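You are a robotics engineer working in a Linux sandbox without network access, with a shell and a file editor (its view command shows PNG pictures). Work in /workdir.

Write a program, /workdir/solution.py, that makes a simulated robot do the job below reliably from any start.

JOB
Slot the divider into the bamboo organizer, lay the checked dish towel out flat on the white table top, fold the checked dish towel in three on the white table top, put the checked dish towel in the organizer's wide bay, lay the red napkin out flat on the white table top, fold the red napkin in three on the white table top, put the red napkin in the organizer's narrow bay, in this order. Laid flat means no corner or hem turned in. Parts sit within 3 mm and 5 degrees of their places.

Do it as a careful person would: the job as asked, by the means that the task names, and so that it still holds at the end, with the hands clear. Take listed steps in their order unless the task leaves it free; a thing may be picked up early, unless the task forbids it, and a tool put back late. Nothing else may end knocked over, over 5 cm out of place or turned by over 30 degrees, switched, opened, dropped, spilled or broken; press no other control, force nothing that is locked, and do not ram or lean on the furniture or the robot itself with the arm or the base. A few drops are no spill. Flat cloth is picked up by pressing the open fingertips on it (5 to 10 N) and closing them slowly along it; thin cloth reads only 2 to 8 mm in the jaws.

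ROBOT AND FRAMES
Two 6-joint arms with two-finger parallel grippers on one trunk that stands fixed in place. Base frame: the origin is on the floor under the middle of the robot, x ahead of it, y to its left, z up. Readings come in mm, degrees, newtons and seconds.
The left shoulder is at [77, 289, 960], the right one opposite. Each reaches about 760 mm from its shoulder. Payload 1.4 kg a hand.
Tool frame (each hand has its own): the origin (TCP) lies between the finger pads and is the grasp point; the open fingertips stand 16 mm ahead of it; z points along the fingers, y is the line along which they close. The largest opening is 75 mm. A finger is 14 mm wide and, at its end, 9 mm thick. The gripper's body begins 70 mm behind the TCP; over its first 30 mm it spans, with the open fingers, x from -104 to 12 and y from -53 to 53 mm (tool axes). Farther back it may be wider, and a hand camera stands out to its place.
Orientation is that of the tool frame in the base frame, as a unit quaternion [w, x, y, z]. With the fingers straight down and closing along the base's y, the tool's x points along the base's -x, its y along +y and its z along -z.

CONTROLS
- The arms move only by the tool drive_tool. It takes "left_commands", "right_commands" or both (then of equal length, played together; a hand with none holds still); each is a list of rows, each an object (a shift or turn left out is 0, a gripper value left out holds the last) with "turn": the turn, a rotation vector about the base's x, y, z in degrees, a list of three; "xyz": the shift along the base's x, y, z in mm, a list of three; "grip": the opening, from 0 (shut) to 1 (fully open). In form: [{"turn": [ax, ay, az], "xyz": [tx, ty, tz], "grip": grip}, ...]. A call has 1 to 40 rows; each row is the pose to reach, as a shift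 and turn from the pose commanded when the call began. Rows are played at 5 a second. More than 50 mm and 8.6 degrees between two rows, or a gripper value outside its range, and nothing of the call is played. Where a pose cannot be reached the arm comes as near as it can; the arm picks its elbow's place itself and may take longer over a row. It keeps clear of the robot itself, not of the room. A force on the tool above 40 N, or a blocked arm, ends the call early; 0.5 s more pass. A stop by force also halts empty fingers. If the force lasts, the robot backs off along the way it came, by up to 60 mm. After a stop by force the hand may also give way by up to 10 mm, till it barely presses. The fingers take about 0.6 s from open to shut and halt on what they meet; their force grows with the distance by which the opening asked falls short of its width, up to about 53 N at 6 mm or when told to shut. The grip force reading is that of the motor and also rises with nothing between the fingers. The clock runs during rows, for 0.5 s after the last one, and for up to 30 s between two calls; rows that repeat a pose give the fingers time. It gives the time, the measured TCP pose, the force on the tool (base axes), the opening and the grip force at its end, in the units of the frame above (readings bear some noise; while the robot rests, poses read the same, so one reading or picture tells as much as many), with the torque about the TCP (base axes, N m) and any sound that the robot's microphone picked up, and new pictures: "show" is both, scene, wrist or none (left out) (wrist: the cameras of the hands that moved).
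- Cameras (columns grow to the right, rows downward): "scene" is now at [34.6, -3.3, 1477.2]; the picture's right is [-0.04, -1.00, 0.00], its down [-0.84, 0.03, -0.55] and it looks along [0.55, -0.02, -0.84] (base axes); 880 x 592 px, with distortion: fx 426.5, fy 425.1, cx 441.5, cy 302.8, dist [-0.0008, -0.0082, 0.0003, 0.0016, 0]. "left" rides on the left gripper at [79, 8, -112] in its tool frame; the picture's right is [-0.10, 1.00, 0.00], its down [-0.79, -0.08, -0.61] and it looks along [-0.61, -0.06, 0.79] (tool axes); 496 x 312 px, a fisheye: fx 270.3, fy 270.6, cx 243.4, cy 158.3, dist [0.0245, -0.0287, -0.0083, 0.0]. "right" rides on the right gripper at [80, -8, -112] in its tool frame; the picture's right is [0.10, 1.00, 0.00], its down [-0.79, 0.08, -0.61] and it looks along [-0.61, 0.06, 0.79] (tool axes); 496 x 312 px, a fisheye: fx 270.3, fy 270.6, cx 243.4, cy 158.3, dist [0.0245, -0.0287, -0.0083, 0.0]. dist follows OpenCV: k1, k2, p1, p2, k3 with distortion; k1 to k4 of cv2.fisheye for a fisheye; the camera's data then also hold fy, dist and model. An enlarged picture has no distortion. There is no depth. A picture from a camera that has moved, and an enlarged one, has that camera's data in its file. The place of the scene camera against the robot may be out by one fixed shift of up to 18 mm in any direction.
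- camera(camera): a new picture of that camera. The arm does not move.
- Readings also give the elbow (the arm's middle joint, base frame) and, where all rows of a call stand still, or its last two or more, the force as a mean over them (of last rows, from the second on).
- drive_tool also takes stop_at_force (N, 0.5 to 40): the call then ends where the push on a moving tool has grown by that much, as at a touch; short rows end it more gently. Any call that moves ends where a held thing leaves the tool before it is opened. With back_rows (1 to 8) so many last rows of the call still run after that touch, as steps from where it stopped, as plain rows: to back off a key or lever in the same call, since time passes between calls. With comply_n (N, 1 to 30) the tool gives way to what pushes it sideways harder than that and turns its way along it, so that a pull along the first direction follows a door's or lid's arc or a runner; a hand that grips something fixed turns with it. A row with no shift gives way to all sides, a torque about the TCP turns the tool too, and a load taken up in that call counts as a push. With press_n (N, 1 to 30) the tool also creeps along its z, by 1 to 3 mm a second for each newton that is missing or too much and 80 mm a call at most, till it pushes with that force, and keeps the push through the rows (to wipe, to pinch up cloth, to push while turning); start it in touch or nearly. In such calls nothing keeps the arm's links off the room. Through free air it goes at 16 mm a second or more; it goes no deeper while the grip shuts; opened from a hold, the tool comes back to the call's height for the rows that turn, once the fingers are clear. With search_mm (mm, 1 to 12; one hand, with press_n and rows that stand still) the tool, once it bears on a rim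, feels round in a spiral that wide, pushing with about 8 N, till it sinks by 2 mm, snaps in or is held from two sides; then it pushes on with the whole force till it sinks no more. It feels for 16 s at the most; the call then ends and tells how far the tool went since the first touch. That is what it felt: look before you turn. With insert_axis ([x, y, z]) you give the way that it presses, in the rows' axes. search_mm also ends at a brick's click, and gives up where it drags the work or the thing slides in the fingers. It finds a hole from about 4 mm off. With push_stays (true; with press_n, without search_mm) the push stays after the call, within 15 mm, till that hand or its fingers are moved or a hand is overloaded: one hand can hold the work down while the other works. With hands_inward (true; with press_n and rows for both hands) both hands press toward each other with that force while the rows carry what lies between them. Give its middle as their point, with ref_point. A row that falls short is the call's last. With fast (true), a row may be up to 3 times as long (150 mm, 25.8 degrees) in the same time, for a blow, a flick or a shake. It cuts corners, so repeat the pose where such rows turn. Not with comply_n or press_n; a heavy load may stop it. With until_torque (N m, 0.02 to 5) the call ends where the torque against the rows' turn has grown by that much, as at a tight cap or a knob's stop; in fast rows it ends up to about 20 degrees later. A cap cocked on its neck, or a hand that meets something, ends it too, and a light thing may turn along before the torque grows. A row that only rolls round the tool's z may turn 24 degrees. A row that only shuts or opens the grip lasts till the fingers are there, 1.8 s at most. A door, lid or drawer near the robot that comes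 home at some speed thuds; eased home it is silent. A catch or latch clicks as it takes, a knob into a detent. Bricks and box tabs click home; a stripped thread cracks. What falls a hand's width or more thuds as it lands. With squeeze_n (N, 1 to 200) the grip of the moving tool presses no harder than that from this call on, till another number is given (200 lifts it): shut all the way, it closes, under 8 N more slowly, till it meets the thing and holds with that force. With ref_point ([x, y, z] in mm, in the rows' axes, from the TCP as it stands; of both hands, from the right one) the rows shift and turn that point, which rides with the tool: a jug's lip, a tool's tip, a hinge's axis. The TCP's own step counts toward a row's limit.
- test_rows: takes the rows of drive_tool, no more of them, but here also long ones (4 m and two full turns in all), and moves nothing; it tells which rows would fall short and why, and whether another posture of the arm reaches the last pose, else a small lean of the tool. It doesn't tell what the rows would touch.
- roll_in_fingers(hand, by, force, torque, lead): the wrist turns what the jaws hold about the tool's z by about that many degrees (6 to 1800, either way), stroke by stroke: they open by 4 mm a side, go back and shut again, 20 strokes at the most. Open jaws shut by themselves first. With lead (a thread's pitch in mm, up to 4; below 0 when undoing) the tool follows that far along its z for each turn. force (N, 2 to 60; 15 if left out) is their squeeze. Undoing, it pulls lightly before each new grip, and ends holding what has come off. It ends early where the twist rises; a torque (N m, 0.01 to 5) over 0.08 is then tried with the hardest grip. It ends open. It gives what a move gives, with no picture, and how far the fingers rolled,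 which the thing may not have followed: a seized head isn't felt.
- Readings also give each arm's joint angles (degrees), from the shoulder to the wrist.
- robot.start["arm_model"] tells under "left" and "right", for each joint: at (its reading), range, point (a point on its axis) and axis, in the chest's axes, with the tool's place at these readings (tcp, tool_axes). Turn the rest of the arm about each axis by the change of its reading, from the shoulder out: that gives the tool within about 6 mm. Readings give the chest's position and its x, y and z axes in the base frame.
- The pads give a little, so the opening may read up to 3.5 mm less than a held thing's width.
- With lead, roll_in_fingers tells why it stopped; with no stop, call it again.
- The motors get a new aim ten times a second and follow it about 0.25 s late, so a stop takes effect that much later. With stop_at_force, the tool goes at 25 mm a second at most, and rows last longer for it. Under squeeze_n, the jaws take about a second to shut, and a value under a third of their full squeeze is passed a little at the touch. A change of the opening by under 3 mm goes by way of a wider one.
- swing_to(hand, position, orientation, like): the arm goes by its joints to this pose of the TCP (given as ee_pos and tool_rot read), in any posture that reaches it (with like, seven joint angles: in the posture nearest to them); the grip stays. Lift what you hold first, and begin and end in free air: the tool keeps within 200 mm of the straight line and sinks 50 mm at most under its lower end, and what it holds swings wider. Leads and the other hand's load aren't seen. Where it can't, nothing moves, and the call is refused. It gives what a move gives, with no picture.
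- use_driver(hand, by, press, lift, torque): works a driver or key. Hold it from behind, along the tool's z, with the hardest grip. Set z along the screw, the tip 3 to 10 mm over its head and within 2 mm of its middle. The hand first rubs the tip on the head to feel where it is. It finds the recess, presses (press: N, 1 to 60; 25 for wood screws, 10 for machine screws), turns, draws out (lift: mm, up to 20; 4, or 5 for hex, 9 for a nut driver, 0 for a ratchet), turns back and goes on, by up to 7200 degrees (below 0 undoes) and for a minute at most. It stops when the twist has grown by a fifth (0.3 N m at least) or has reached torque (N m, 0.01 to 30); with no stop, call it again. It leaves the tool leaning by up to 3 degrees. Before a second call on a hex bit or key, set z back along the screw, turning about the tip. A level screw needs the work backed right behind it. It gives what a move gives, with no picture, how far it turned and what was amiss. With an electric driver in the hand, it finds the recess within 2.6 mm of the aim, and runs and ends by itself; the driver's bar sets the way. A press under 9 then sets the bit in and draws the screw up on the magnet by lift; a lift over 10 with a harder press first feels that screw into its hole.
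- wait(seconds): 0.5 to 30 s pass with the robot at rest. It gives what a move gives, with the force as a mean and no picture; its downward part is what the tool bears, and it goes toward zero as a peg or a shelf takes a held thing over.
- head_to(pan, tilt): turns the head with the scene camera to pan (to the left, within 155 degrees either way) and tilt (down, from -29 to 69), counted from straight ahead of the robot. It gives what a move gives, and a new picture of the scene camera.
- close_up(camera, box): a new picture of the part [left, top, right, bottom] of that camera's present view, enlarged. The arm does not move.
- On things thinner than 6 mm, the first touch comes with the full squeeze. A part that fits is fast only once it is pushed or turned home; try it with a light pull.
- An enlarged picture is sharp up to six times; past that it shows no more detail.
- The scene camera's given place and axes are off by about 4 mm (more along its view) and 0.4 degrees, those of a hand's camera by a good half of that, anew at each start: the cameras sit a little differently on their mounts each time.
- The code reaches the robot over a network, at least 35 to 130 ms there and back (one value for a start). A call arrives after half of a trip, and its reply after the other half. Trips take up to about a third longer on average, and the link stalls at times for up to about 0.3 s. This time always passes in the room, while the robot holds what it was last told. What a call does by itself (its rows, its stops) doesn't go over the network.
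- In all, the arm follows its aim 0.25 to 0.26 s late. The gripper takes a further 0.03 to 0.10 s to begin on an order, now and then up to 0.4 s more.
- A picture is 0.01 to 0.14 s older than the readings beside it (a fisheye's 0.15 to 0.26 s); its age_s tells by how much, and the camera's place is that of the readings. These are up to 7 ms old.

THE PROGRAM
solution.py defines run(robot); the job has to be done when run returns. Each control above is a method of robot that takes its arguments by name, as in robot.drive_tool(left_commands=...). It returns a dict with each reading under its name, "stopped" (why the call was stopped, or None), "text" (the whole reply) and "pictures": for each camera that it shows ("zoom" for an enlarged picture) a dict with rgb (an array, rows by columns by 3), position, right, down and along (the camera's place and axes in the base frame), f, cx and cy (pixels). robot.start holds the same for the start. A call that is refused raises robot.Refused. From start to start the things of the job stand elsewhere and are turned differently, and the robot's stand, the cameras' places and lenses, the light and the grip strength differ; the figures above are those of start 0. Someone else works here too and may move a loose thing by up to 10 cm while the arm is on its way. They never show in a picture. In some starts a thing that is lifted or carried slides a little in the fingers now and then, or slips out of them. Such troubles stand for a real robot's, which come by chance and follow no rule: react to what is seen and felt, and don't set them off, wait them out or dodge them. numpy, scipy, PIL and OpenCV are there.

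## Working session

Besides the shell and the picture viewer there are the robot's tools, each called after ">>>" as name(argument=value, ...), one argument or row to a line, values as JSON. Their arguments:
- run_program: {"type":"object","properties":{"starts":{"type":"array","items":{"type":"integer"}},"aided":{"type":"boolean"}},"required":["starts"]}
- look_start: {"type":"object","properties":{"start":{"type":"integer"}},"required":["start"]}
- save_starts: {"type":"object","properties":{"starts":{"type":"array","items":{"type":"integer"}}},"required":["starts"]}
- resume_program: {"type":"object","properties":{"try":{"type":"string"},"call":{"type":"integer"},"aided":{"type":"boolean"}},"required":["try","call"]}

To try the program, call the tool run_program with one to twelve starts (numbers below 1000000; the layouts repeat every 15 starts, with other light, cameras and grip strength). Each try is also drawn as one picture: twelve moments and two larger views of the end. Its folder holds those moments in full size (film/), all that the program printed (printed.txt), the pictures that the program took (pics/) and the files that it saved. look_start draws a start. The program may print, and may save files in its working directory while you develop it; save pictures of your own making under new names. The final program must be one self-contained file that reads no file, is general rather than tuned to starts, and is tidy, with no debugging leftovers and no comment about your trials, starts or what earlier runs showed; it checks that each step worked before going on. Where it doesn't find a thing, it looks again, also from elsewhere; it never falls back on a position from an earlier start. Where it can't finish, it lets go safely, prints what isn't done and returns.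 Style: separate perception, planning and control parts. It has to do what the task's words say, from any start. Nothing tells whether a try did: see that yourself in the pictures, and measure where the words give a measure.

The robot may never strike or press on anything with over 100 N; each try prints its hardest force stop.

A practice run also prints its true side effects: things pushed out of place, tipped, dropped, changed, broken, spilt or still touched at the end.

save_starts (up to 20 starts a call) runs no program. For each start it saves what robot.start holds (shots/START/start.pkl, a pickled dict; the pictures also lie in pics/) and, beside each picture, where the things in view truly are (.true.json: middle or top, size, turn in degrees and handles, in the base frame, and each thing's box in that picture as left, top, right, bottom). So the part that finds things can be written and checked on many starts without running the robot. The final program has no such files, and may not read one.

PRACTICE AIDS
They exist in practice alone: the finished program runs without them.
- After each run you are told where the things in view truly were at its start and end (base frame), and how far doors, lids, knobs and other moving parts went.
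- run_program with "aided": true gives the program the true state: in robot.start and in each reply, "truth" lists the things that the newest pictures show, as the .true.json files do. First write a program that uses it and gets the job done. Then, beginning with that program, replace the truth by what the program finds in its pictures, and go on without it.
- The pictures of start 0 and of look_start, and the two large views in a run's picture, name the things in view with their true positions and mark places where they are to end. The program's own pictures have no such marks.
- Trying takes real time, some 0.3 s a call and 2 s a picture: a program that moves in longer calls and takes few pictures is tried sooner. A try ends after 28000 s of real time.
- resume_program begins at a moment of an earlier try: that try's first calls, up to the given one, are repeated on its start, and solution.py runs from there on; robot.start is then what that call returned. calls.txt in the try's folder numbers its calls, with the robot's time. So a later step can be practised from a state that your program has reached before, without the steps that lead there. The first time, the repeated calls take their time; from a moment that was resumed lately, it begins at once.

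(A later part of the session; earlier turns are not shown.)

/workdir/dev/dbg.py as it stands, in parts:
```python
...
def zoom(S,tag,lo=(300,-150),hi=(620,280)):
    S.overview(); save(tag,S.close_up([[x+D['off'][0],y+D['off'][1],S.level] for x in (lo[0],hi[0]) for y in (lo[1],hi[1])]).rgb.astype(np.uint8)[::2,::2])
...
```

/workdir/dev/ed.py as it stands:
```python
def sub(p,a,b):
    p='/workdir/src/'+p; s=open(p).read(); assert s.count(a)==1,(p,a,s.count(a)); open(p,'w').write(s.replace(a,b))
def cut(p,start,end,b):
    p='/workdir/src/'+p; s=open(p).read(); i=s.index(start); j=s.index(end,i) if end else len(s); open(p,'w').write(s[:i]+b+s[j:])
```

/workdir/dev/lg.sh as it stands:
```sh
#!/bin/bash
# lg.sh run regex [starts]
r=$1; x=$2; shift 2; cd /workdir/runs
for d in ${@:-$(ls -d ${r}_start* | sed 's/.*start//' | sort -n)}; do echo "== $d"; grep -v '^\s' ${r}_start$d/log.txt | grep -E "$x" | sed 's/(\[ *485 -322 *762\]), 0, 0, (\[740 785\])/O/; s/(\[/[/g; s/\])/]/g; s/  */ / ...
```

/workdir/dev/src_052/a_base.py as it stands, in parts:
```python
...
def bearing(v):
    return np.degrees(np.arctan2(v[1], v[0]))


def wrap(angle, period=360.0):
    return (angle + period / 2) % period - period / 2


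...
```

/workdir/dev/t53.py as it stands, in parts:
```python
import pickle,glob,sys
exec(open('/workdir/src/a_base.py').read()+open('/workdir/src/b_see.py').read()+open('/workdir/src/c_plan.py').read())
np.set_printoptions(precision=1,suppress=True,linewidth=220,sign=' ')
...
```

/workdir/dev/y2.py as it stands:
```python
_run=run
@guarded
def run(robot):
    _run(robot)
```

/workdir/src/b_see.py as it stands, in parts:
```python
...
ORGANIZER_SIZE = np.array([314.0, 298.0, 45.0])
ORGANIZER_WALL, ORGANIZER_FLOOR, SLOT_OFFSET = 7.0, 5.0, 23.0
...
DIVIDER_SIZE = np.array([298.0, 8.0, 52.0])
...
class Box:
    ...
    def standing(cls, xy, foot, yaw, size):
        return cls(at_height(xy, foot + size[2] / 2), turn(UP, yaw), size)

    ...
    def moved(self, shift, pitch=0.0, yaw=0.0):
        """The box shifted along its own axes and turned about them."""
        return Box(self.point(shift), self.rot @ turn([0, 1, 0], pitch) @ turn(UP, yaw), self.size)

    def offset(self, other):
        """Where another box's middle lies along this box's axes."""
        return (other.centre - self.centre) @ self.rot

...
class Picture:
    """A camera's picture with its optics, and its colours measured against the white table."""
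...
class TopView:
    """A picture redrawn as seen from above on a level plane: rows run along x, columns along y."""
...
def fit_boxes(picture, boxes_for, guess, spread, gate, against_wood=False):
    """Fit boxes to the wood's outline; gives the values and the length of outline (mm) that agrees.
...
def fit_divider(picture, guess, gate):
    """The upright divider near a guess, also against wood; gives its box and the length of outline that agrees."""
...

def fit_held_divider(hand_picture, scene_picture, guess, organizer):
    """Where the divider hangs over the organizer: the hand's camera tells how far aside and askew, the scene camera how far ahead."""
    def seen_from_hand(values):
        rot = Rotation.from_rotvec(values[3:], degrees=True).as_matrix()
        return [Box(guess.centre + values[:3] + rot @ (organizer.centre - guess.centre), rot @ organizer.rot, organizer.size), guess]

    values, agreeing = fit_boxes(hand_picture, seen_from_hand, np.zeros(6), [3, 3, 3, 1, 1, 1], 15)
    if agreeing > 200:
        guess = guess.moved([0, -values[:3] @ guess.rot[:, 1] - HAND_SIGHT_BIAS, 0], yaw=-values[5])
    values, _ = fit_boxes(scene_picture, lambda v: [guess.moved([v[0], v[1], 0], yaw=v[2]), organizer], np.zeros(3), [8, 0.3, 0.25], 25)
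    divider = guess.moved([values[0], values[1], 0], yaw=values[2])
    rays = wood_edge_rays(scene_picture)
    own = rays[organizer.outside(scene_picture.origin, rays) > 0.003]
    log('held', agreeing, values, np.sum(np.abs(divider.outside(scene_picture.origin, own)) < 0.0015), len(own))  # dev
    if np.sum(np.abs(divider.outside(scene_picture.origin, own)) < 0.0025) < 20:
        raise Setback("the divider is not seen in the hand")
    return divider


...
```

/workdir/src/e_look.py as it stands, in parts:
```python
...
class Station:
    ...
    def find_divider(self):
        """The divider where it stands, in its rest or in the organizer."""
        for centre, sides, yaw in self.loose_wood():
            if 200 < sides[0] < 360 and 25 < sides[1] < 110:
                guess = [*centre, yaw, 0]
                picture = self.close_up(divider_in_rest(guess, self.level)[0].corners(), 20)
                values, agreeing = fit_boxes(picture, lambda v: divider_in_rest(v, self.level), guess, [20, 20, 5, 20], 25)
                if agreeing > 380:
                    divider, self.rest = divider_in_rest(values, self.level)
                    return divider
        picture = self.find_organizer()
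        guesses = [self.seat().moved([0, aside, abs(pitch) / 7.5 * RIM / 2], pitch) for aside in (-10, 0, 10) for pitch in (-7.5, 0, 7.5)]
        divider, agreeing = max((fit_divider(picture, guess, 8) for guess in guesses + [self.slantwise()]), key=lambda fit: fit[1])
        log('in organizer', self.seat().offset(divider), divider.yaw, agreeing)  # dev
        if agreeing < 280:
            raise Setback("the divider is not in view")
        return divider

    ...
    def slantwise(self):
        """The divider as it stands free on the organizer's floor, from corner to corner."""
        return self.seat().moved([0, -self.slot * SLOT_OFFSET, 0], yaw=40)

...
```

```bash
cd /workdir && python3 - <<'E'
exec(open('dev/ed.py').read())
cut('b_see.py','def fit_held_divider','def fit_held_divider','''def standing_places(picture, organizer):
    """Where the divider may stand askew in the organizer, judged by the long, straight edges within it."""
    top = organizer.foot + ORGANIZER_FLOOR + DIVIDER_SIZE[2]
    view = TopView(picture, organizer.centre - 150, organizer.centre + 150, top)
    slopes = (ndimage.gaussian_filter(view.light, 1.0, order=order) for order in ((0, 1), (1, 0)))
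    edges = cv2.Canny(*((1000 * slope).astype(np.int16) for slope in slopes), 10, 20, L2gradient=True)
    lines = cv2.HoughLinesP(edges, 1, np.pi / 360, 100, minLineLength=180, maxLineGap=25)
    ends = [] if lines is None else view.low + lines.reshape(-1, 2, 2)[..., ::-1]
    places = [Box.standing((a + b) / 2, top - DIVIDER_SIZE[2], wrap(bearing(b - a), 180), DIVIDER_SIZE) for a, b in ends]
    return [place.moved([0, aside, 0]) for place in places if 3 < abs(wrap(place.yaw - organizer.yaw, 90)) for aside in (-4, 4)]


''')
sub('e_look.py','''guesses + [self.slantwise()]), key=lambda fit: fit[1])''','''guesses), key=lambda fit: fit[1])''')
sub('e_look.py','''for pitch in (-7.5, 0, 7.5)]
        divider, agreeing''','''for pitch in (-7.5, 0, 7.5)]
        guesses += [self.slantwise()] + standing_places(picture, self.organizer)
        divider, agreeing''')
E
cat > dev/t54.py <<'E'
import json,glob,sys,time
from PIL import Image
exec(open('/workdir/src/a_base.py').read()+open('/workdir/src/b_see.py').read())
np.set_printoptions(precision=1,suppress=True,linewidth=220,sign=' ')
def load(f):
    d=json.load(open(f[:-4]+'.json')); d['rgb']=np.array(Image.open(f).convert('RGB')); return d
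for f,xy in [(f,(479,-322)) for f in sorted(glob.glob('/workdir/runs/052_start3005/pics/*zoom.png'))[-4:]]+[(f,(519,-325)) for f in sorted(glob.glob('/workdir/runs/054_start3006/pics/2[0-2]*zoom.png'))]:
    p=Picture(load(f))
    v,ag=fit_boxes(p,lambda v:[Box.standing(v[:2],v[3],v[2],ORGANIZER_SIZE)],[*xy,0,740],[20,20,5,15],30)
    org=Box.standing(v[:2],v[3],v[2],ORGANIZER_SIZE)
    if ag<600: continue
    t=time.time(); G=standing_places(p,org); R=sorted([fit_divider(p,g,8) for g in G],key=lambda r:-r[1])[:3]
    print(f[-30:],int(ag),len(G),[(org.offset(b)[:2],round(b.yaw),int(a)) for b,a in R],round(time.time()-t,1))
E
python3 dev/t54.py
```

```text
52_start3005/pics/128_zoom.png 909 16 [(array([ 8.4,  1.4]), 31, 498), (array([ 7.3,  1.2]), 31, 482), (array([13.3, -2.1]), 31, 468)] 1.3
52_start3005/pics/131_zoom.png 768 20 [(array([12.4, -1.1]), 31, 421), (array([11.5, -1. ]), 31, 420), (array([ 8.1,  2.1]), 31, 398)] 0.8
52_start3005/pics/134_zoom.png 1206 22 [(array([16.9, -2.5]), 31, 63), (array([ 10.7,   1.2]), 30, 46), (array([ 8. ,  1.5]), 30, 42)] 0.6
52_start3005/pics/137_zoom.png 942 22 [(array([ 7.5,  1.1]), 31, 550), (array([13.7, -1. ]), 31, 540), (array([13.4, -0.9]), 31, 536)] 1.0
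54_start3006/pics/200_zoom.png 668 10 [(array([ 69. , -36.3]), 55, 681), (array([ 70.8, -33.5]), 55, 672), (array([ 69.7, -36.1]), 55, 668)] 0.5
54_start3006/pics/211_zoom.png 935 14 [(array([ 7.3, -0.6]), 45, 742), (array([ 6.6,  0.1]), 45, 579), (array([ 49.9,  42. ]), 45, 513)] 0.7
54_start3006/pics/212_zoom.png 934 14 [(array([ 7.1, -0.6]), 45, 676), (array([-35.6, -43.4]), 45, 516), (array([-37.1,  26.4]), 45, 456)] 0.6
54_start3006/pics/215_zoom.png 763 16 [(array([-35.9,  26.1]), 45, 367), (array([-35.7,  26.7]), 45, 362), (array([-33.5,  27.9]), 45, 362)] 0.9
54_start3006/pics/216_zoom.png 700 20 [(array([ 7.4, -0.5]), 45, 518), (array([ 7.3, -0.5]), 45, 497), (array([-35.4,  26.3]), 45, 381)] 0.9
54_start3006/pics/219_zoom.png 1311 14 [(array([ 50.6,  42.6]), 45, 267), (array([-37.3,  27.7]), 46, 187), (array([-37.2,  29.2]), 45, 184)] 0.5
54_start3006/pics/220_zoom.png 1211 10 [(array([-40. ,  33.6]), 45, 189), (array([-37.9,  27. ]), 46, 164), (array([-38.2,  26.9]), 46, 164)] 0.4
54_start3006/pics/223_zoom.png 953 16 [(array([ 7.8, -0.7]), 45, 732), (array([-31.6, -39.6]), 45, 603), (array([ 42.1,  34.2]), 45, 494)] 0.7
54_start3006/pics/224_zoom.png 963 14 [(array([ 7.5, -0.5]), 45, 730), (array([-1.2, -9.7]), 45, 713), (array([ 3.8, -9.7]), 44, 494)] 0.9
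54_start3006/pics/227_zoom.png 950 16 [(array([ 7.2, -0.5]), 45, 702), (array([-30.8, -38.6]), 45, 579), (array([ 6.5, -0. ]), 45, 567)] 0.8
```

```bash
cd /workdir && python3 - <<'E'
exec(open('dev/ed.py').read())
sub('b_see.py','''    return [place.moved([0, aside, 0]) for place in places if 3 < abs(wrap(place.yaw - organizer.yaw, 90)) for aside in (-4, 4)]''',
'''    return [place.moved([place.offset(organizer)[0], aside, 0]) for place, aside in product(places, (-4, 4))
            if abs(wrap(place.yaw - organizer.yaw, 90)) > 3]''')
E
python3 dev/t54.py | cut -c1-90; dev/mk.sh dbg.py y2.py
```

```text
52_start3005/pics/128_zoom.png 909 16 [(array([ 7.3,  1.2]), 31, 482), (array([ 7.3,  1.2]
52_start3005/pics/131_zoom.png 768 20 [(array([ 8.7, -3.1]), 31, 395), (array([ 6.9,  1.4]
52_start3005/pics/134_zoom.png 1206 22 [(array([ 8.7,  1.4]), 30, 42), (array([ 8.1,  1.5]
52_start3005/pics/137_zoom.png 942 22 [(array([ 7.4,  1.1]), 31, 552), (array([ 7.4,  1.1]
54_start3006/pics/200_zoom.png 668 10 [(array([ 63. , -44.5]), 55, 712), (array([ 63.1, -4
54_start3006/pics/211_zoom.png 935 14 [(array([ 7.3, -0.7]), 45, 774), (array([ 7.3, -0.6]
54_start3006/pics/212_zoom.png 934 14 [(array([ 7.2, -0.7]), 45, 689), (array([ 7.1, -0.6]
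54_start3006/pics/215_zoom.png 763 16 [(array([ 7.8, -0.8]), 46, 446), (array([ 7.4, -0.2]
54_start3006/pics/216_zoom.png 700 20 [(array([ 7.4, -0.5]), 45, 512), (array([ 7.3, -0.5]
54_start3006/pics/219_zoom.png 1311 14 [(array([ 7.6,  0.3]), 45, 274), (array([-33.2,  31
54_start3006/pics/220_zoom.png 1211 10 [(array([ 7.7, -0. ]), 45, 315), (array([-33.3,  40
54_start3006/pics/223_zoom.png 953 16 [(array([ 7.8, -0.7]), 45, 728), (array([ 7.4, -0.6]
54_start3006/pics/224_zoom.png 963 14 [(array([ 7.9, -0.7]), 45, 770), (array([ 7.5, -0.5]
54_start3006/pics/227_zoom.png 950 16 [(array([ 7.2, -0.6]), 45, 715), (array([ 7.2, -0.6]
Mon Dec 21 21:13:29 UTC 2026
```

>>> run_program(
  starts=[3012,3013,3014,3015,3016,3017,3018,3019,3020,3021],
)

```text
start 3012: the program ran to its end; ended at 463 s after 307 calls; force stops 0; side effects: none; picture: runs/055_start3012/film.png
truly, at the start (base frame, mm): bamboo divider middle [657.0, -8.0, 772.0], turned -93.0 degrees; checked dish towel middle [470.0, 50.0, 759.0]; white table top top [635.0, -22.0, 740.0], turned 90.0 degrees; organizer's wide bay top [485.0, -260.0, 744.0], turned 0.0 degrees; red napkin middle [466.0, 354.0, 762.0]; organizer's narrow bay top [485.0, -406.0, 744.0], turned 0.0 degrees; bamboo organizer middle [485.0, -322.0, 762.0], turned 0.0 degrees; slotted rest middle [657.0, -8.0, 751.0], turned -93.0 degrees
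truly, at the end (base frame, mm): bamboo divider middle [484.0, -345.0, 771.0], turned -180.0 degrees; checked dish towel middle [485.0, -256.0, 748.0]; white table top top [635.0, -22.0, 740.0], turned 90.0 degrees; organizer's wide bay top [485.0, -260.0, 744.0], turned 0.0 degrees; red napkin middle [489.0, -403.0, 748.0]; organizer's narrow bay top [485.0, -406.0, 744.0], turned 0.0 degrees; bamboo organizer middle [485.0, -322.0, 762.0], turned 0.0 degrees
Done: the divider is in its slot, and both cloths lie folded in their bays.

start 3013: the program ran to its end; ended at 420 s after 279 calls; force stops 0; side effects: none; picture: runs/055_start3013/film.png
truly, at the start (base frame, mm): bamboo divider middle [693.0, 2.0, 772.0], turned -64.0 degrees; checked dish towel middle [470.0, 50.0, 759.0]; white table top top [635.0, -22.0, 740.0], turned 90.0 degrees; organizer's wide bay top [485.0, -260.0, 744.0], turned 0.0 degrees; red napkin middle [466.0, 354.0, 762.0]; organizer's narrow bay top [485.0, -406.0, 744.0], turned 0.0 degrees; bamboo organizer middle [485.0, -322.0, 762.0], turned 0.0 degrees; slotted rest middle [693.0, 2.0, 751.0], turned -64.0 degrees
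truly, at the end (base frame, mm): bamboo divider middle [484.0, -345.0, 771.0], turned 180.0 degrees; checked dish towel middle [484.0, -253.0, 747.0]; white table top top [635.0, -22.0, 740.0], turned 90.0 degrees; organizer's wide bay top [484.0, -260.0, 744.0], turned 0.0 degrees; red napkin middle [506.0, -402.0, 748.0]; organizer's narrow bay top [484.0, -406.0, 744.0], turned 0.0 degrees; bamboo organizer middle [484.0, -322.0, 762.0], turned 0.0 degrees
Done: the divider is in its slot, and both cloths lie folded in their bays.

start 3014: the program ran to its end; ended at 543 s after 353 calls; force stops 0; side effects: none; picture: runs/055_start3014/film.png
truly, at the start (base frame, mm): bamboo divider middle [673.0, -45.0, 772.0], turned -90.0 degrees; checked dish towel middle [470.0, 50.0, 759.0]; white table top top [635.0, -22.0, 740.0], turned 90.0 degrees; organizer's wide bay top [485.0, -260.0, 744.0], turned 0.0 degrees; red napkin middle [466.0, 354.0, 762.0]; organizer's narrow bay top [485.0, -406.0, 744.0], turned 0.0 degrees; bamboo organizer middle [485.0, -322.0, 762.0], turned 0.0 degrees
truly, at the end (base frame, mm): bamboo divider middle [484.0, -344.0, 771.0], turned 180.0 degrees; checked dish towel middle [495.0, -255.0, 748.0]; white table top top [635.0, -22.0, 740.0], turned 90.0 degrees; organizer's wide bay top [485.0, -260.0, 744.0], turned 0.0 degrees; red napkin middle [487.0, -406.0, 748.0]; organizer's narrow bay top [485.0, -406.0, 744.0], turned 0.0 degrees; bamboo organizer middle [485.0, -322.0, 762.0], turned 0.0 degrees
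Done: the divider is in its slot, and both cloths lie folded in their bays.

start 3015: the program ran to its end; ended at 525 s after 358 calls; force stops 1, the hardest at 40 N; side effects: none; picture: runs/055_start3015/film.png
truly, at the start (base frame, mm): bamboo divider middle [633.0, 25.0, 772.0], turned -69.0 degrees; checked dish towel middle [470.0, 50.0, 759.0]; white table top top [635.0, -22.0, 740.0], turned 90.0 degrees; organizer's wide bay top [485.0, -260.0, 744.0], turned 0.0 degrees; red napkin middle [466.0, 354.0, 762.0]; organizer's narrow bay top [485.0, -406.0, 744.0], turned 0.0 degrees; bamboo organizer middle [485.0, -322.0, 762.0], turned 0.0 degrees; slotted rest middle [633.0, 25.0, 751.0], turned -69.0 degrees
truly, at the end (base frame, mm): bamboo divider middle [484.0, -344.0, 771.0], turned -180.0 degrees; checked dish towel middle [498.0, -257.0, 749.0]; white table top top [635.0, -22.0, 740.0], turned 90.0 degrees; organizer's wide bay top [485.0, -260.0, 744.0], turned 0.0 degrees; red napkin middle [489.0, -394.0, 747.0]; organizer's narrow bay top [485.0, -406.0, 744.0], turned 0.0 degrees; bamboo organizer middle [485.0, -322.0, 762.0], turned 0.0 degrees
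Done: the divider is in its slot, and both cloths lie folded in their bays.

start 3016: the program ran to its end; ended at 453 s after 297 calls; force stops 0; side effects: none; picture: runs/055_start3016/film.png
truly, at the start (base frame, mm): bamboo divider middle [677.0, 41.0, 772.0], turned -92.0 degrees; checked dish towel middle [470.0, 50.0, 759.0]; white table top top [635.0, -22.0, 740.0], turned 90.0 degrees; organizer's wide bay top [485.0, -260.0, 744.0], turned 0.0 degrees; red napkin middle [466.0, 354.0, 762.0]; organizer's narrow bay top [485.0, -406.0, 744.0], turned 0.0 degrees; bamboo organizer middle [485.0, -322.0, 762.0], turned 0.0 degrees; slotted rest middle [677.0, 41.0, 751.0], turned -92.0 degrees
truly, at the end (base frame, mm): bamboo divider middle [485.0, -345.0, 771.0], turned -180.0 degrees; checked dish towel middle [479.0, -260.0, 748.0]; white table top top [635.0, -22.0, 740.0], turned 90.0 degrees; organizer's wide bay top [485.0, -260.0, 744.0], turned 0.0 degrees; red napkin middle [497.0, -403.0, 750.0]; organizer's narrow bay top [485.0, -406.0, 744.0], turned 0.0 degrees; bamboo organizer middle [485.0, -322.0, 762.0], turned 0.0 degrees
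Done: the divider is in its slot, and both cloths lie folded in their bays.

start 3017: the program ran to its end; ended at 636 s after 400 calls; force stops 1, the hardest at 40 N; side effects: none; picture: runs/055_start3017/film.png
truly, at the start (base frame, mm): bamboo divider middle [674.0, 7.0, 772.0], turned -107.0 degrees; checked dish towel middle [470.0, 50.0, 759.0]; white table top top [635.0, -22.0, 740.0], turned 90.0 degrees; organizer's wide bay top [485.0, -260.0, 744.0], turned 0.0 degrees; red napkin middle [466.0, 354.0, 762.0]; organizer's narrow bay top [485.0, -406.0, 744.0], turned 0.0 degrees; bamboo organizer middle [485.0, -322.0, 762.0], turned 0.0 degrees
truly, at the end (base frame, mm): bamboo divider middle [484.0, -344.0, 771.0], turned 180.0 degrees; checked dish towel middle [495.0, -249.0, 748.0]; white table top top [635.0, -22.0, 740.0], turned 90.0 degrees; organizer's wide bay top [485.0, -260.0, 744.0], turned 0.0 degrees; red napkin middle [486.0, -390.0, 748.0]; organizer's narrow bay top [484.0, -406.0, 744.0], turned 0.0 degrees; bamboo organizer middle [485.0, -322.0, 762.0], turned 0.0 degrees
Done: the divider is in its slot, and both cloths lie folded in their bays.

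start 3018: the program ran to its end; ended at 413 s after 278 calls; force stops 0; side effects: none; picture: runs/055_start3018/film.png
truly, at the start (base frame, mm): bamboo divider middle [653.0, 1.0, 772.0], turned -86.0 degrees; checked dish towel middle [470.0, 49.0, 759.0]; white table top top [635.0, -22.0, 740.0], turned 90.0 degrees; organizer's wide bay top [485.0, -261.0, 744.0], turned 0.0 degrees; red napkin middle [466.0, 353.0, 762.0]; organizer's narrow bay top [485.0, -407.0, 744.0], turned 0.0 degrees; bamboo organizer middle [485.0, -322.0, 762.0], turned 0.0 degrees; slotted rest middle [653.0, 1.0, 751.0], turned -86.0 degrees
truly, at the end (base frame, mm): bamboo divider middle [484.0, -345.0, 771.0], turned 180.0 degrees; checked dish towel middle [485.0, -259.0, 748.0]; white table top top [635.0, -22.0, 740.0], turned 90.0 degrees; organizer's wide bay top [484.0, -260.0, 744.0], turned 0.0 degrees; red napkin middle [490.0, -403.0, 748.0]; organizer's narrow bay top [484.0, -406.0, 744.0], turned 0.0 degrees; bamboo organizer middle [484.0, -322.0, 762.0], turned 0.0 degrees
Done: the divider is in its slot, and both cloths lie folded in their bays.

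start 3019: the program ran to its end; ended at 485 s after 328 calls; force stops 0; side effects: none; picture: runs/055_start3019/film.png
truly, at the start (base frame, mm): bamboo divider middle [625.0, 5.0, 772.0], turned -87.0 degrees; checked dish towel middle [470.0, 49.0, 759.0]; white table top top [635.0, -22.0, 740.0], turned 90.0 degrees; organizer's wide bay top [485.0, -261.0, 744.0], turned 0.0 degrees; red napkin middle [466.0, 353.0, 762.0]; organizer's narrow bay top [485.0, -407.0, 744.0], turned 0.0 degrees; bamboo organizer middle [485.0, -322.0, 762.0], turned 0.0 degrees; slotted rest middle [625.0, 5.0, 751.0], turned -87.0 degrees
truly, at the end (base frame, mm): bamboo divider middle [485.0, -345.0, 771.0], turned -180.0 degrees; checked dish towel middle [484.0, -264.0, 748.0]; white table top top [635.0, -22.0, 740.0], turned 90.0 degrees; organizer's wide bay top [484.0, -261.0, 744.0], turned 0.0 degrees; red napkin middle [483.0, -403.0, 748.0]; organizer's narrow bay top [485.0, -407.0, 744.0], turned 0.0 degrees; bamboo organizer middle [484.0, -322.0, 762.0], turned 0.0 degrees
Done: the divider is in its slot, and both cloths lie folded in their bays.

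start 3020: the program ran to its end; ended at 543 s after 353 calls; force stops 0; side effects: none; picture: runs/055_start3020/film.png
truly, at the start (base frame, mm): bamboo divider middle [650.0, 34.0, 772.0], turned -70.0 degrees; checked dish towel middle [470.0, 49.0, 759.0]; white table top top [635.0, -22.0, 740.0], turned 90.0 degrees; organizer's wide bay top [485.0, -261.0, 744.0], turned 0.0 degrees; red napkin middle [466.0, 353.0, 762.0]; organizer's narrow bay top [485.0, -407.0, 744.0], turned 0.0 degrees; bamboo organizer middle [485.0, -322.0, 762.0], turned 0.0 degrees; slotted rest middle [650.0, 34.0, 751.0], turned -70.0 degrees
truly, at the end (base frame, mm): bamboo divider middle [494.0, -346.0, 771.0], turned -180.0 degrees; checked dish towel middle [482.0, -252.0, 748.0]; white table top top [635.0, -22.0, 740.0], turned 90.0 degrees; organizer's wide bay top [494.0, -261.0, 744.0], turned 0.0 degrees; red napkin middle [491.0, -409.0, 747.0]; organizer's narrow bay top [494.0, -407.0, 744.0], turned 0.0 degrees; bamboo organizer middle [494.0, -323.0, 762.0], turned 0.0 degrees
Done: the divider is in its slot, and both cloths lie folded in their bays.

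start 3021: the program ran to its end; ended at 441 s after 286 calls; force stops 0; side effects: none; picture: runs/055_start3021/film.png
truly, at the start (base frame, mm): bamboo divider middle [610.0, 18.0, 772.0], turned -91.0 degrees; checked dish towel middle [470.0, 49.0, 759.0]; white table top top [635.0, -22.0, 740.0], turned 90.0 degrees; organizer's wide bay top [485.0, -261.0, 744.0], turned 0.0 degrees; red napkin middle [466.0, 353.0, 762.0]; organizer's narrow bay top [485.0, -407.0, 744.0], turned 0.0 degrees; bamboo organizer middle [485.0, -322.0, 762.0], turned 0.0 degrees; slotted rest middle [610.0, 18.0, 751.0], turned -91.0 degrees
truly, at the end (base frame, mm): bamboo divider middle [484.0, -345.0, 771.0], turned 180.0 degrees; checked dish towel middle [490.0, -256.0, 748.0]; white table top top [635.0, -22.0, 740.0], turned 90.0 degrees; organizer's wide bay top [485.0, -260.0, 744.0], turned 0.0 degrees; red napkin middle [496.0, -400.0, 747.0]; organizer's narrow bay top [485.0, -406.0, 744.0], turned 0.0 degrees; bamboo organizer middle [485.0, -322.0, 762.0], turned 0.0 degrees
Done: the divider is in its slot, and both cloths lie folded in their bays.
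```

```bash
cd /workdir; cat dev/ends2.py; python3 dev/ends2.py 4 055_
```

```text
import sys,glob
from PIL import Image, ImageDraw
cols=int(sys.argv[1]); ds=[d for a in sys.argv[2:] for d in sorted(glob.glob(f'/workdir/runs/{a}*'))]; ds=[d for d in ds if 'Done' in open(d+'/printed.txt').read()]
w,h=400,330; S=Image.new('RGB',(cols*w,h*-(-len(ds)//cols))); D=ImageDraw.Draw(S)
for k,d in enumerate(ds):
    z=sorted(glob.glob(d+'/pics/*zoom.png')); dev=glob.glob(d+'/log.txt'); im=Image.open(z[-1] if dev else z[-2]); W,H=im.size; im=im.crop((int(W*.1),0,int(W*.9),H)).resize((w,h),Image.LANCZOS); S.paste(im,(k%cols*w,k//cols*h)); D.text((k%cols*w+1,k//cols*h),d.split('/')[-1],fill=(0,100,0))
S.save('/workdir/dev/s.png')
```

View /workdir/dev/s.png

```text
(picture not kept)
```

```bash
cd /workdir && W=150 dev/lg.sh 055 'SETBACK|pressed|!|clamped|bite|in bay|swing'
```

```text
== 3012
[79 t=110] pressed 6 [-2.1 -0.1 -1.4]
[161 t=240] clamped 3.5
[163 t=240] hanging 247.67 bite 20.0
[177 t=265] in bay 15.43 17.05 13.21 12.79 [0. 0.]
[275 t=422] ! stopped in row 14 (right hand): the held thing left the tool; the commanded pose is now the measured one
[277 t=424] clamped 2.6
[279 t=424] hanging 220.09 bite 22.91
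[293 t=449] in bay 43.46 -5.07 25.16 3.87 [-23.5 0. ]
[305 t=462] in bay 24.23 15.85 25.12 4.91 [0. 0.]
== 3013
[80 t=110] pressed 6 [-2.3 -0.1 -1.6]
[170 t=241] clamped 3.4
[172 t=241] hanging 238.51 bite 23.49
[186 t=265] in bay 16.18 14.86 18.01 14.11 [0. 0.]
[261 t=394] clamped 2.4
[263 t=394] hanging 224.64 bite 20.0
[277 t=419] in bay 41.72 1.02 25.04 8.17 [0. 0.]
== 3014
[83 t=120] pressed 6 [-1.8 0.6 -1.1]
[177 t=261] clamped 3.0
[179 t=261] hanging 247.24 bite 20.0
[193 t=290] in bay 39.97 -20.42 11.7 11.59 [-20. 0.]
[206 t=305] in bay 24.98 -4.67 14.74 10.81 [0. 0.]
[323 t=503] clamped 2.4
[325 t=503] hanging 222.53 bite 20.47
[339 t=529] in bay 52.13 -13.71 24.78 4.18 [-32.1 0. ]
[351 t=542] in bay 24.15 17.59 24.79 6.98 [0. 0.]
== 3015
[81 t=110] pressed 6 [-2.6 0.3 -1.3]
[186 t=268] clamped 3.9
[188 t=268] hanging 248.03 bite 20.0
[202 t=292] in bay 26.69 -0.86 15.32 12.1 [0. 0.]
[295 t=430] ! stopped in row 5 (right hand): the force on the tool passed its limit at 40 N (the readings are from after the stop) (hand on the other 
[295 t=430] SETBACK stopped in row 5 (right hand): the force on the tool passed its limit at 40 N (the readings are from after the stop) (hand on the 
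[340 t=499] clamped 2.3
[342 t=499] hanging 217.86 bite 25.14
[356 t=524] in bay 26.49 22.16 24.48 24.52 [0. 0.]
== 3016
[77 t=104] pressed 6 [-0.4 -0.8 -1.3]
[163 t=241] ! stopped in row 13 (right hand): the held thing left the tool; the commanded pose is now the measured one
[165 t=248] clamped 4.1
[167 t=248] hanging 246.83 bite 20.0
[181 t=272] in bay 15.15 9.39 14.68 5.1 [0. 0.]
[266 t=412] clamped 3.0
[268 t=412] hanging 190.38 bite 52.62
[282 t=438] in bay 40.34 19.64 26.48 -16.87 [ 0. 21.7]
[295 t=452] in bay 42.42 17.68 26.49 -6.4 [0. 0.]
== 3017
[79 t=112] pressed 6 [-1.8 1.4 -0.6]
[176 t=267] clamped 3.0
[178 t=267] hanging 249.15 bite 20.0
[192 t=292] in bay 22.38 -3.49 10.13 13.84 [0. 0.]
[284 t=440] ! stopped in row 4 (left hand): the force on the tool passed its limit at 40 N (the readings are from after the stop) (hand on the other a
[284 t=440] SETBACK stopped in row 4 (left hand): the force on the tool passed its limit at 40 N (the readings are from after the stop) (hand on the o
[370 t=595] clamped 5.9
[372 t=595] hanging 220.89 bite 22.11
[386 t=621] in bay 64.88 -19.53 24.91 13.53 [-44.9 0. ]
[398 t=635] in bay 25.17 19.19 24.83 21.81 [0. 0.]
== 3018
[77 t=102] pressed 6 [-2.1 0.3 -1.5]
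[159 t=224] ! stopped in row 13 (right hand): the held thing left the tool; the commanded pose is now the measured one
[161 t=230] clamped 4.2
[163 t=230] hanging 240.22 bite 21.78
[177 t=254] in bay 15.6 15.36 14.76 8.39 [0. 0.]
[260 t=387] clamped 2.5
[262 t=387] hanging 219.95 bite 23.05
[276 t=412] in bay 25.36 15.6 24.5 7.38 [0. 0.]
== 3019
[79 t=102] pressed 6 [-0.4 -0.5 -1.8]
[205 t=292] clamped 3.3
[207 t=292] hanging 242.92 bite 20.0
[221 t=316] in bay 15.74 9.0 17.45 -0.27 [0. 0.]
[310 t=460] clamped 2.4
[312 t=460] hanging 219.63 bite 23.37
[326 t=485] in bay 19.52 26.5 25.65 8.7 [0. 0.]
== 3020
[80 t=117] pressed 6 [ 5.5 -0.1 15.7]
[103 t=150] pressed 6 [ 7.8 0.1 14.4]
[126 t=182] pressed 6 [-0.6 1.6 -1.4]
[181 t=264] ! stopped in row 16 (left hand): the arm was blocked (arm near the other arm); the commanded pose is now the measured one
[181 t=264] SETBACK stopped in row 16 (left hand): the arm was blocked (arm near the other arm); the commanded pose is now the measured one
[207 t=317] ! left hand out of reach, approached as far as the arm can: row 3 (row 3: the arm would meet the other arm; short by 6.0 mm and 1.0 degree
[208 t=317] ! right hand out of reach, approached as far as the arm can: row 1 (row 1: the arm would meet the other arm; short by 13.0 mm and 1.0 degr
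[209 t=318] ! right hand out of reach, approached as far as the arm can: row 1 (row 1: the arm would meet the other arm; short by 4.0 mm and 0.0 degre
[210 t=319] ! right hand out of reach, approached as far as the arm can: row 2 (row 2: the arm would meet the other arm; short by 11.0 mm and 1.0 degr
[211 t=320] ! right hand out of reach, approached as far as the arm can: row 1 (row 1: the arm would meet the other arm; short by 4.0 mm and 0.0 degre
[212 t=321] ! right hand out of reach, approached as far as the arm can: row 1 (row 1: the arm would meet the other arm; short by 17.0 mm and 1.0 degr
[213 t=322] ! right hand out of reach, approached as far as the arm can: row 1 (row 1: the arm would meet the other arm; short by 16.0 mm and 1.0 degr
[214 t=323] ! right hand out of reach, approached as far as the arm can: row 1 (row 1: the arm would meet the other arm; short by 14.0 mm and 1.0 degr
[215 t=324] ! right hand out of reach, approached as far as the arm can: row 1 (row 1: the arm would meet the other arm; short by 13.0 mm and 1.0 degr
[216 t=325] ! left hand out of reach, approached as far as the arm can: row 3 (row 3: the arm would meet the other arm; short by 7.0 mm and 1.0 degree
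[217 t=326] ! left hand out of reach, approached as far as the arm can: row 1 (row 1: the arm would meet the other arm; short by 12.0 mm and 1.0 degre
[242 t=366] ! stopped in row 14 (right hand): the held thing left the tool; the commanded pose is now the measured one
[244 t=367] clamped 3.5
[246 t=367] hanging 254.54 bite 20.0
[260 t=392] in bay 16.14 23.89 11.92 19.41 [0. 0.]
[333 t=514] ! stopped in row 15 (right hand): the held thing left the tool; the commanded pose is now the measured one
[335 t=516] clamped 3.2
[337 t=516] hanging 208.13 bite 34.87
[351 t=542] in bay 19.43 29.38 26.75 4.42 [0. 0.]
== 3021
[78 t=107] pressed 6 [-1. -0.2 -2. ]
[167 t=246] clamped 3.9
[169 t=246] hanging 250.83 bite 20.0
[183 t=271] in bay 16.86 6.07 14.68 13.49 [0. 0.]
[268 t=414] clamped 2.4
[270 t=414] hanging 218.26 bite 24.74
[284 t=440] in bay 33.18 14.91 24.6 18.06 [0. 0.]
```

```bash
cd /workdir; wc -l src/*.py; ls dev; ls; df -h . | tail -1
```

```text
  232 src/a_base.py
  549 src/b_see.py
  344 src/c_plan.py
  250 src/d_ctl.py
  200 src/e_look.py
   21 src/e_retry.py
  152 src/f_div.py
  195 src/g_cloth.py
   19 src/h_run.py
 1962 total
al_1.pkl
al_26.pkl
al_28.pkl
al_3.pkl
al_48.pkl
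al_7.pkl
an1.py
an2.py
an3.py
cal.pkl
cal.py
cal2.py
cal3.py
cal4.py
cal5.py
cal6.py
cal7.py
cl.py
ctl.py
dbg.py
divreach.py
e1.py
e2.py
e3.py
e4.py
e5.py
e6.py
e7.py
ed.py
ends.py
ends2.py
err_0_left.pkl
err_0_right.pkl
err_14_left.pkl
err_14_right.pkl
err_6_left.pkl
err_6_right.pkl
fin.sh
hp.py
kin.py
lg.sh
lib.py
m0.png
m1.png
m1.py
m2.png
m2.py
m3.py
m4.py
m5.py
m6.py
m7.py
mk.sh
mock.py
off.py
pl.py
pp.py
queue.txt
s.png
s1.png
s2.png
sh.py
sheet.py
show.sh
src_040
src_045
src_048
src_052
t1.py
t10.py
t11.py
t12.py
t13.py
t14.py
t2.py
t20.py
t21.py
t22.py
t3.py
t30.py
t31.py
t32.py
t33.py
t34.py
t35.py
t36.py
t37.py
t38.py
t39.py
t4.py
t40.py
t41.py
t42.py
t43.py
t44.py
t45.py
t46.py
t47.py
t5.py
t50.py
t51.py
t53.py
t54.py
t6.py
t7.py
t8.py
t9.py
x1.py
x10.py
x11.py
x12.py
x2.py
x3.py
x4.py
x5.py
x6.py
x7.py
x8.py
x9.py
y1.py
y10.py
y11.py
y12.py
y13.py
y2.py
y3.py
y4.py
y5.py
y6.py
y7.py
y8.py
y9.py
zc.py
__pycache__
dev
pics
runs
shots
solution.py
src
src_old1
start0
/dev/vda        252G  5.3G   76G   7% /
```

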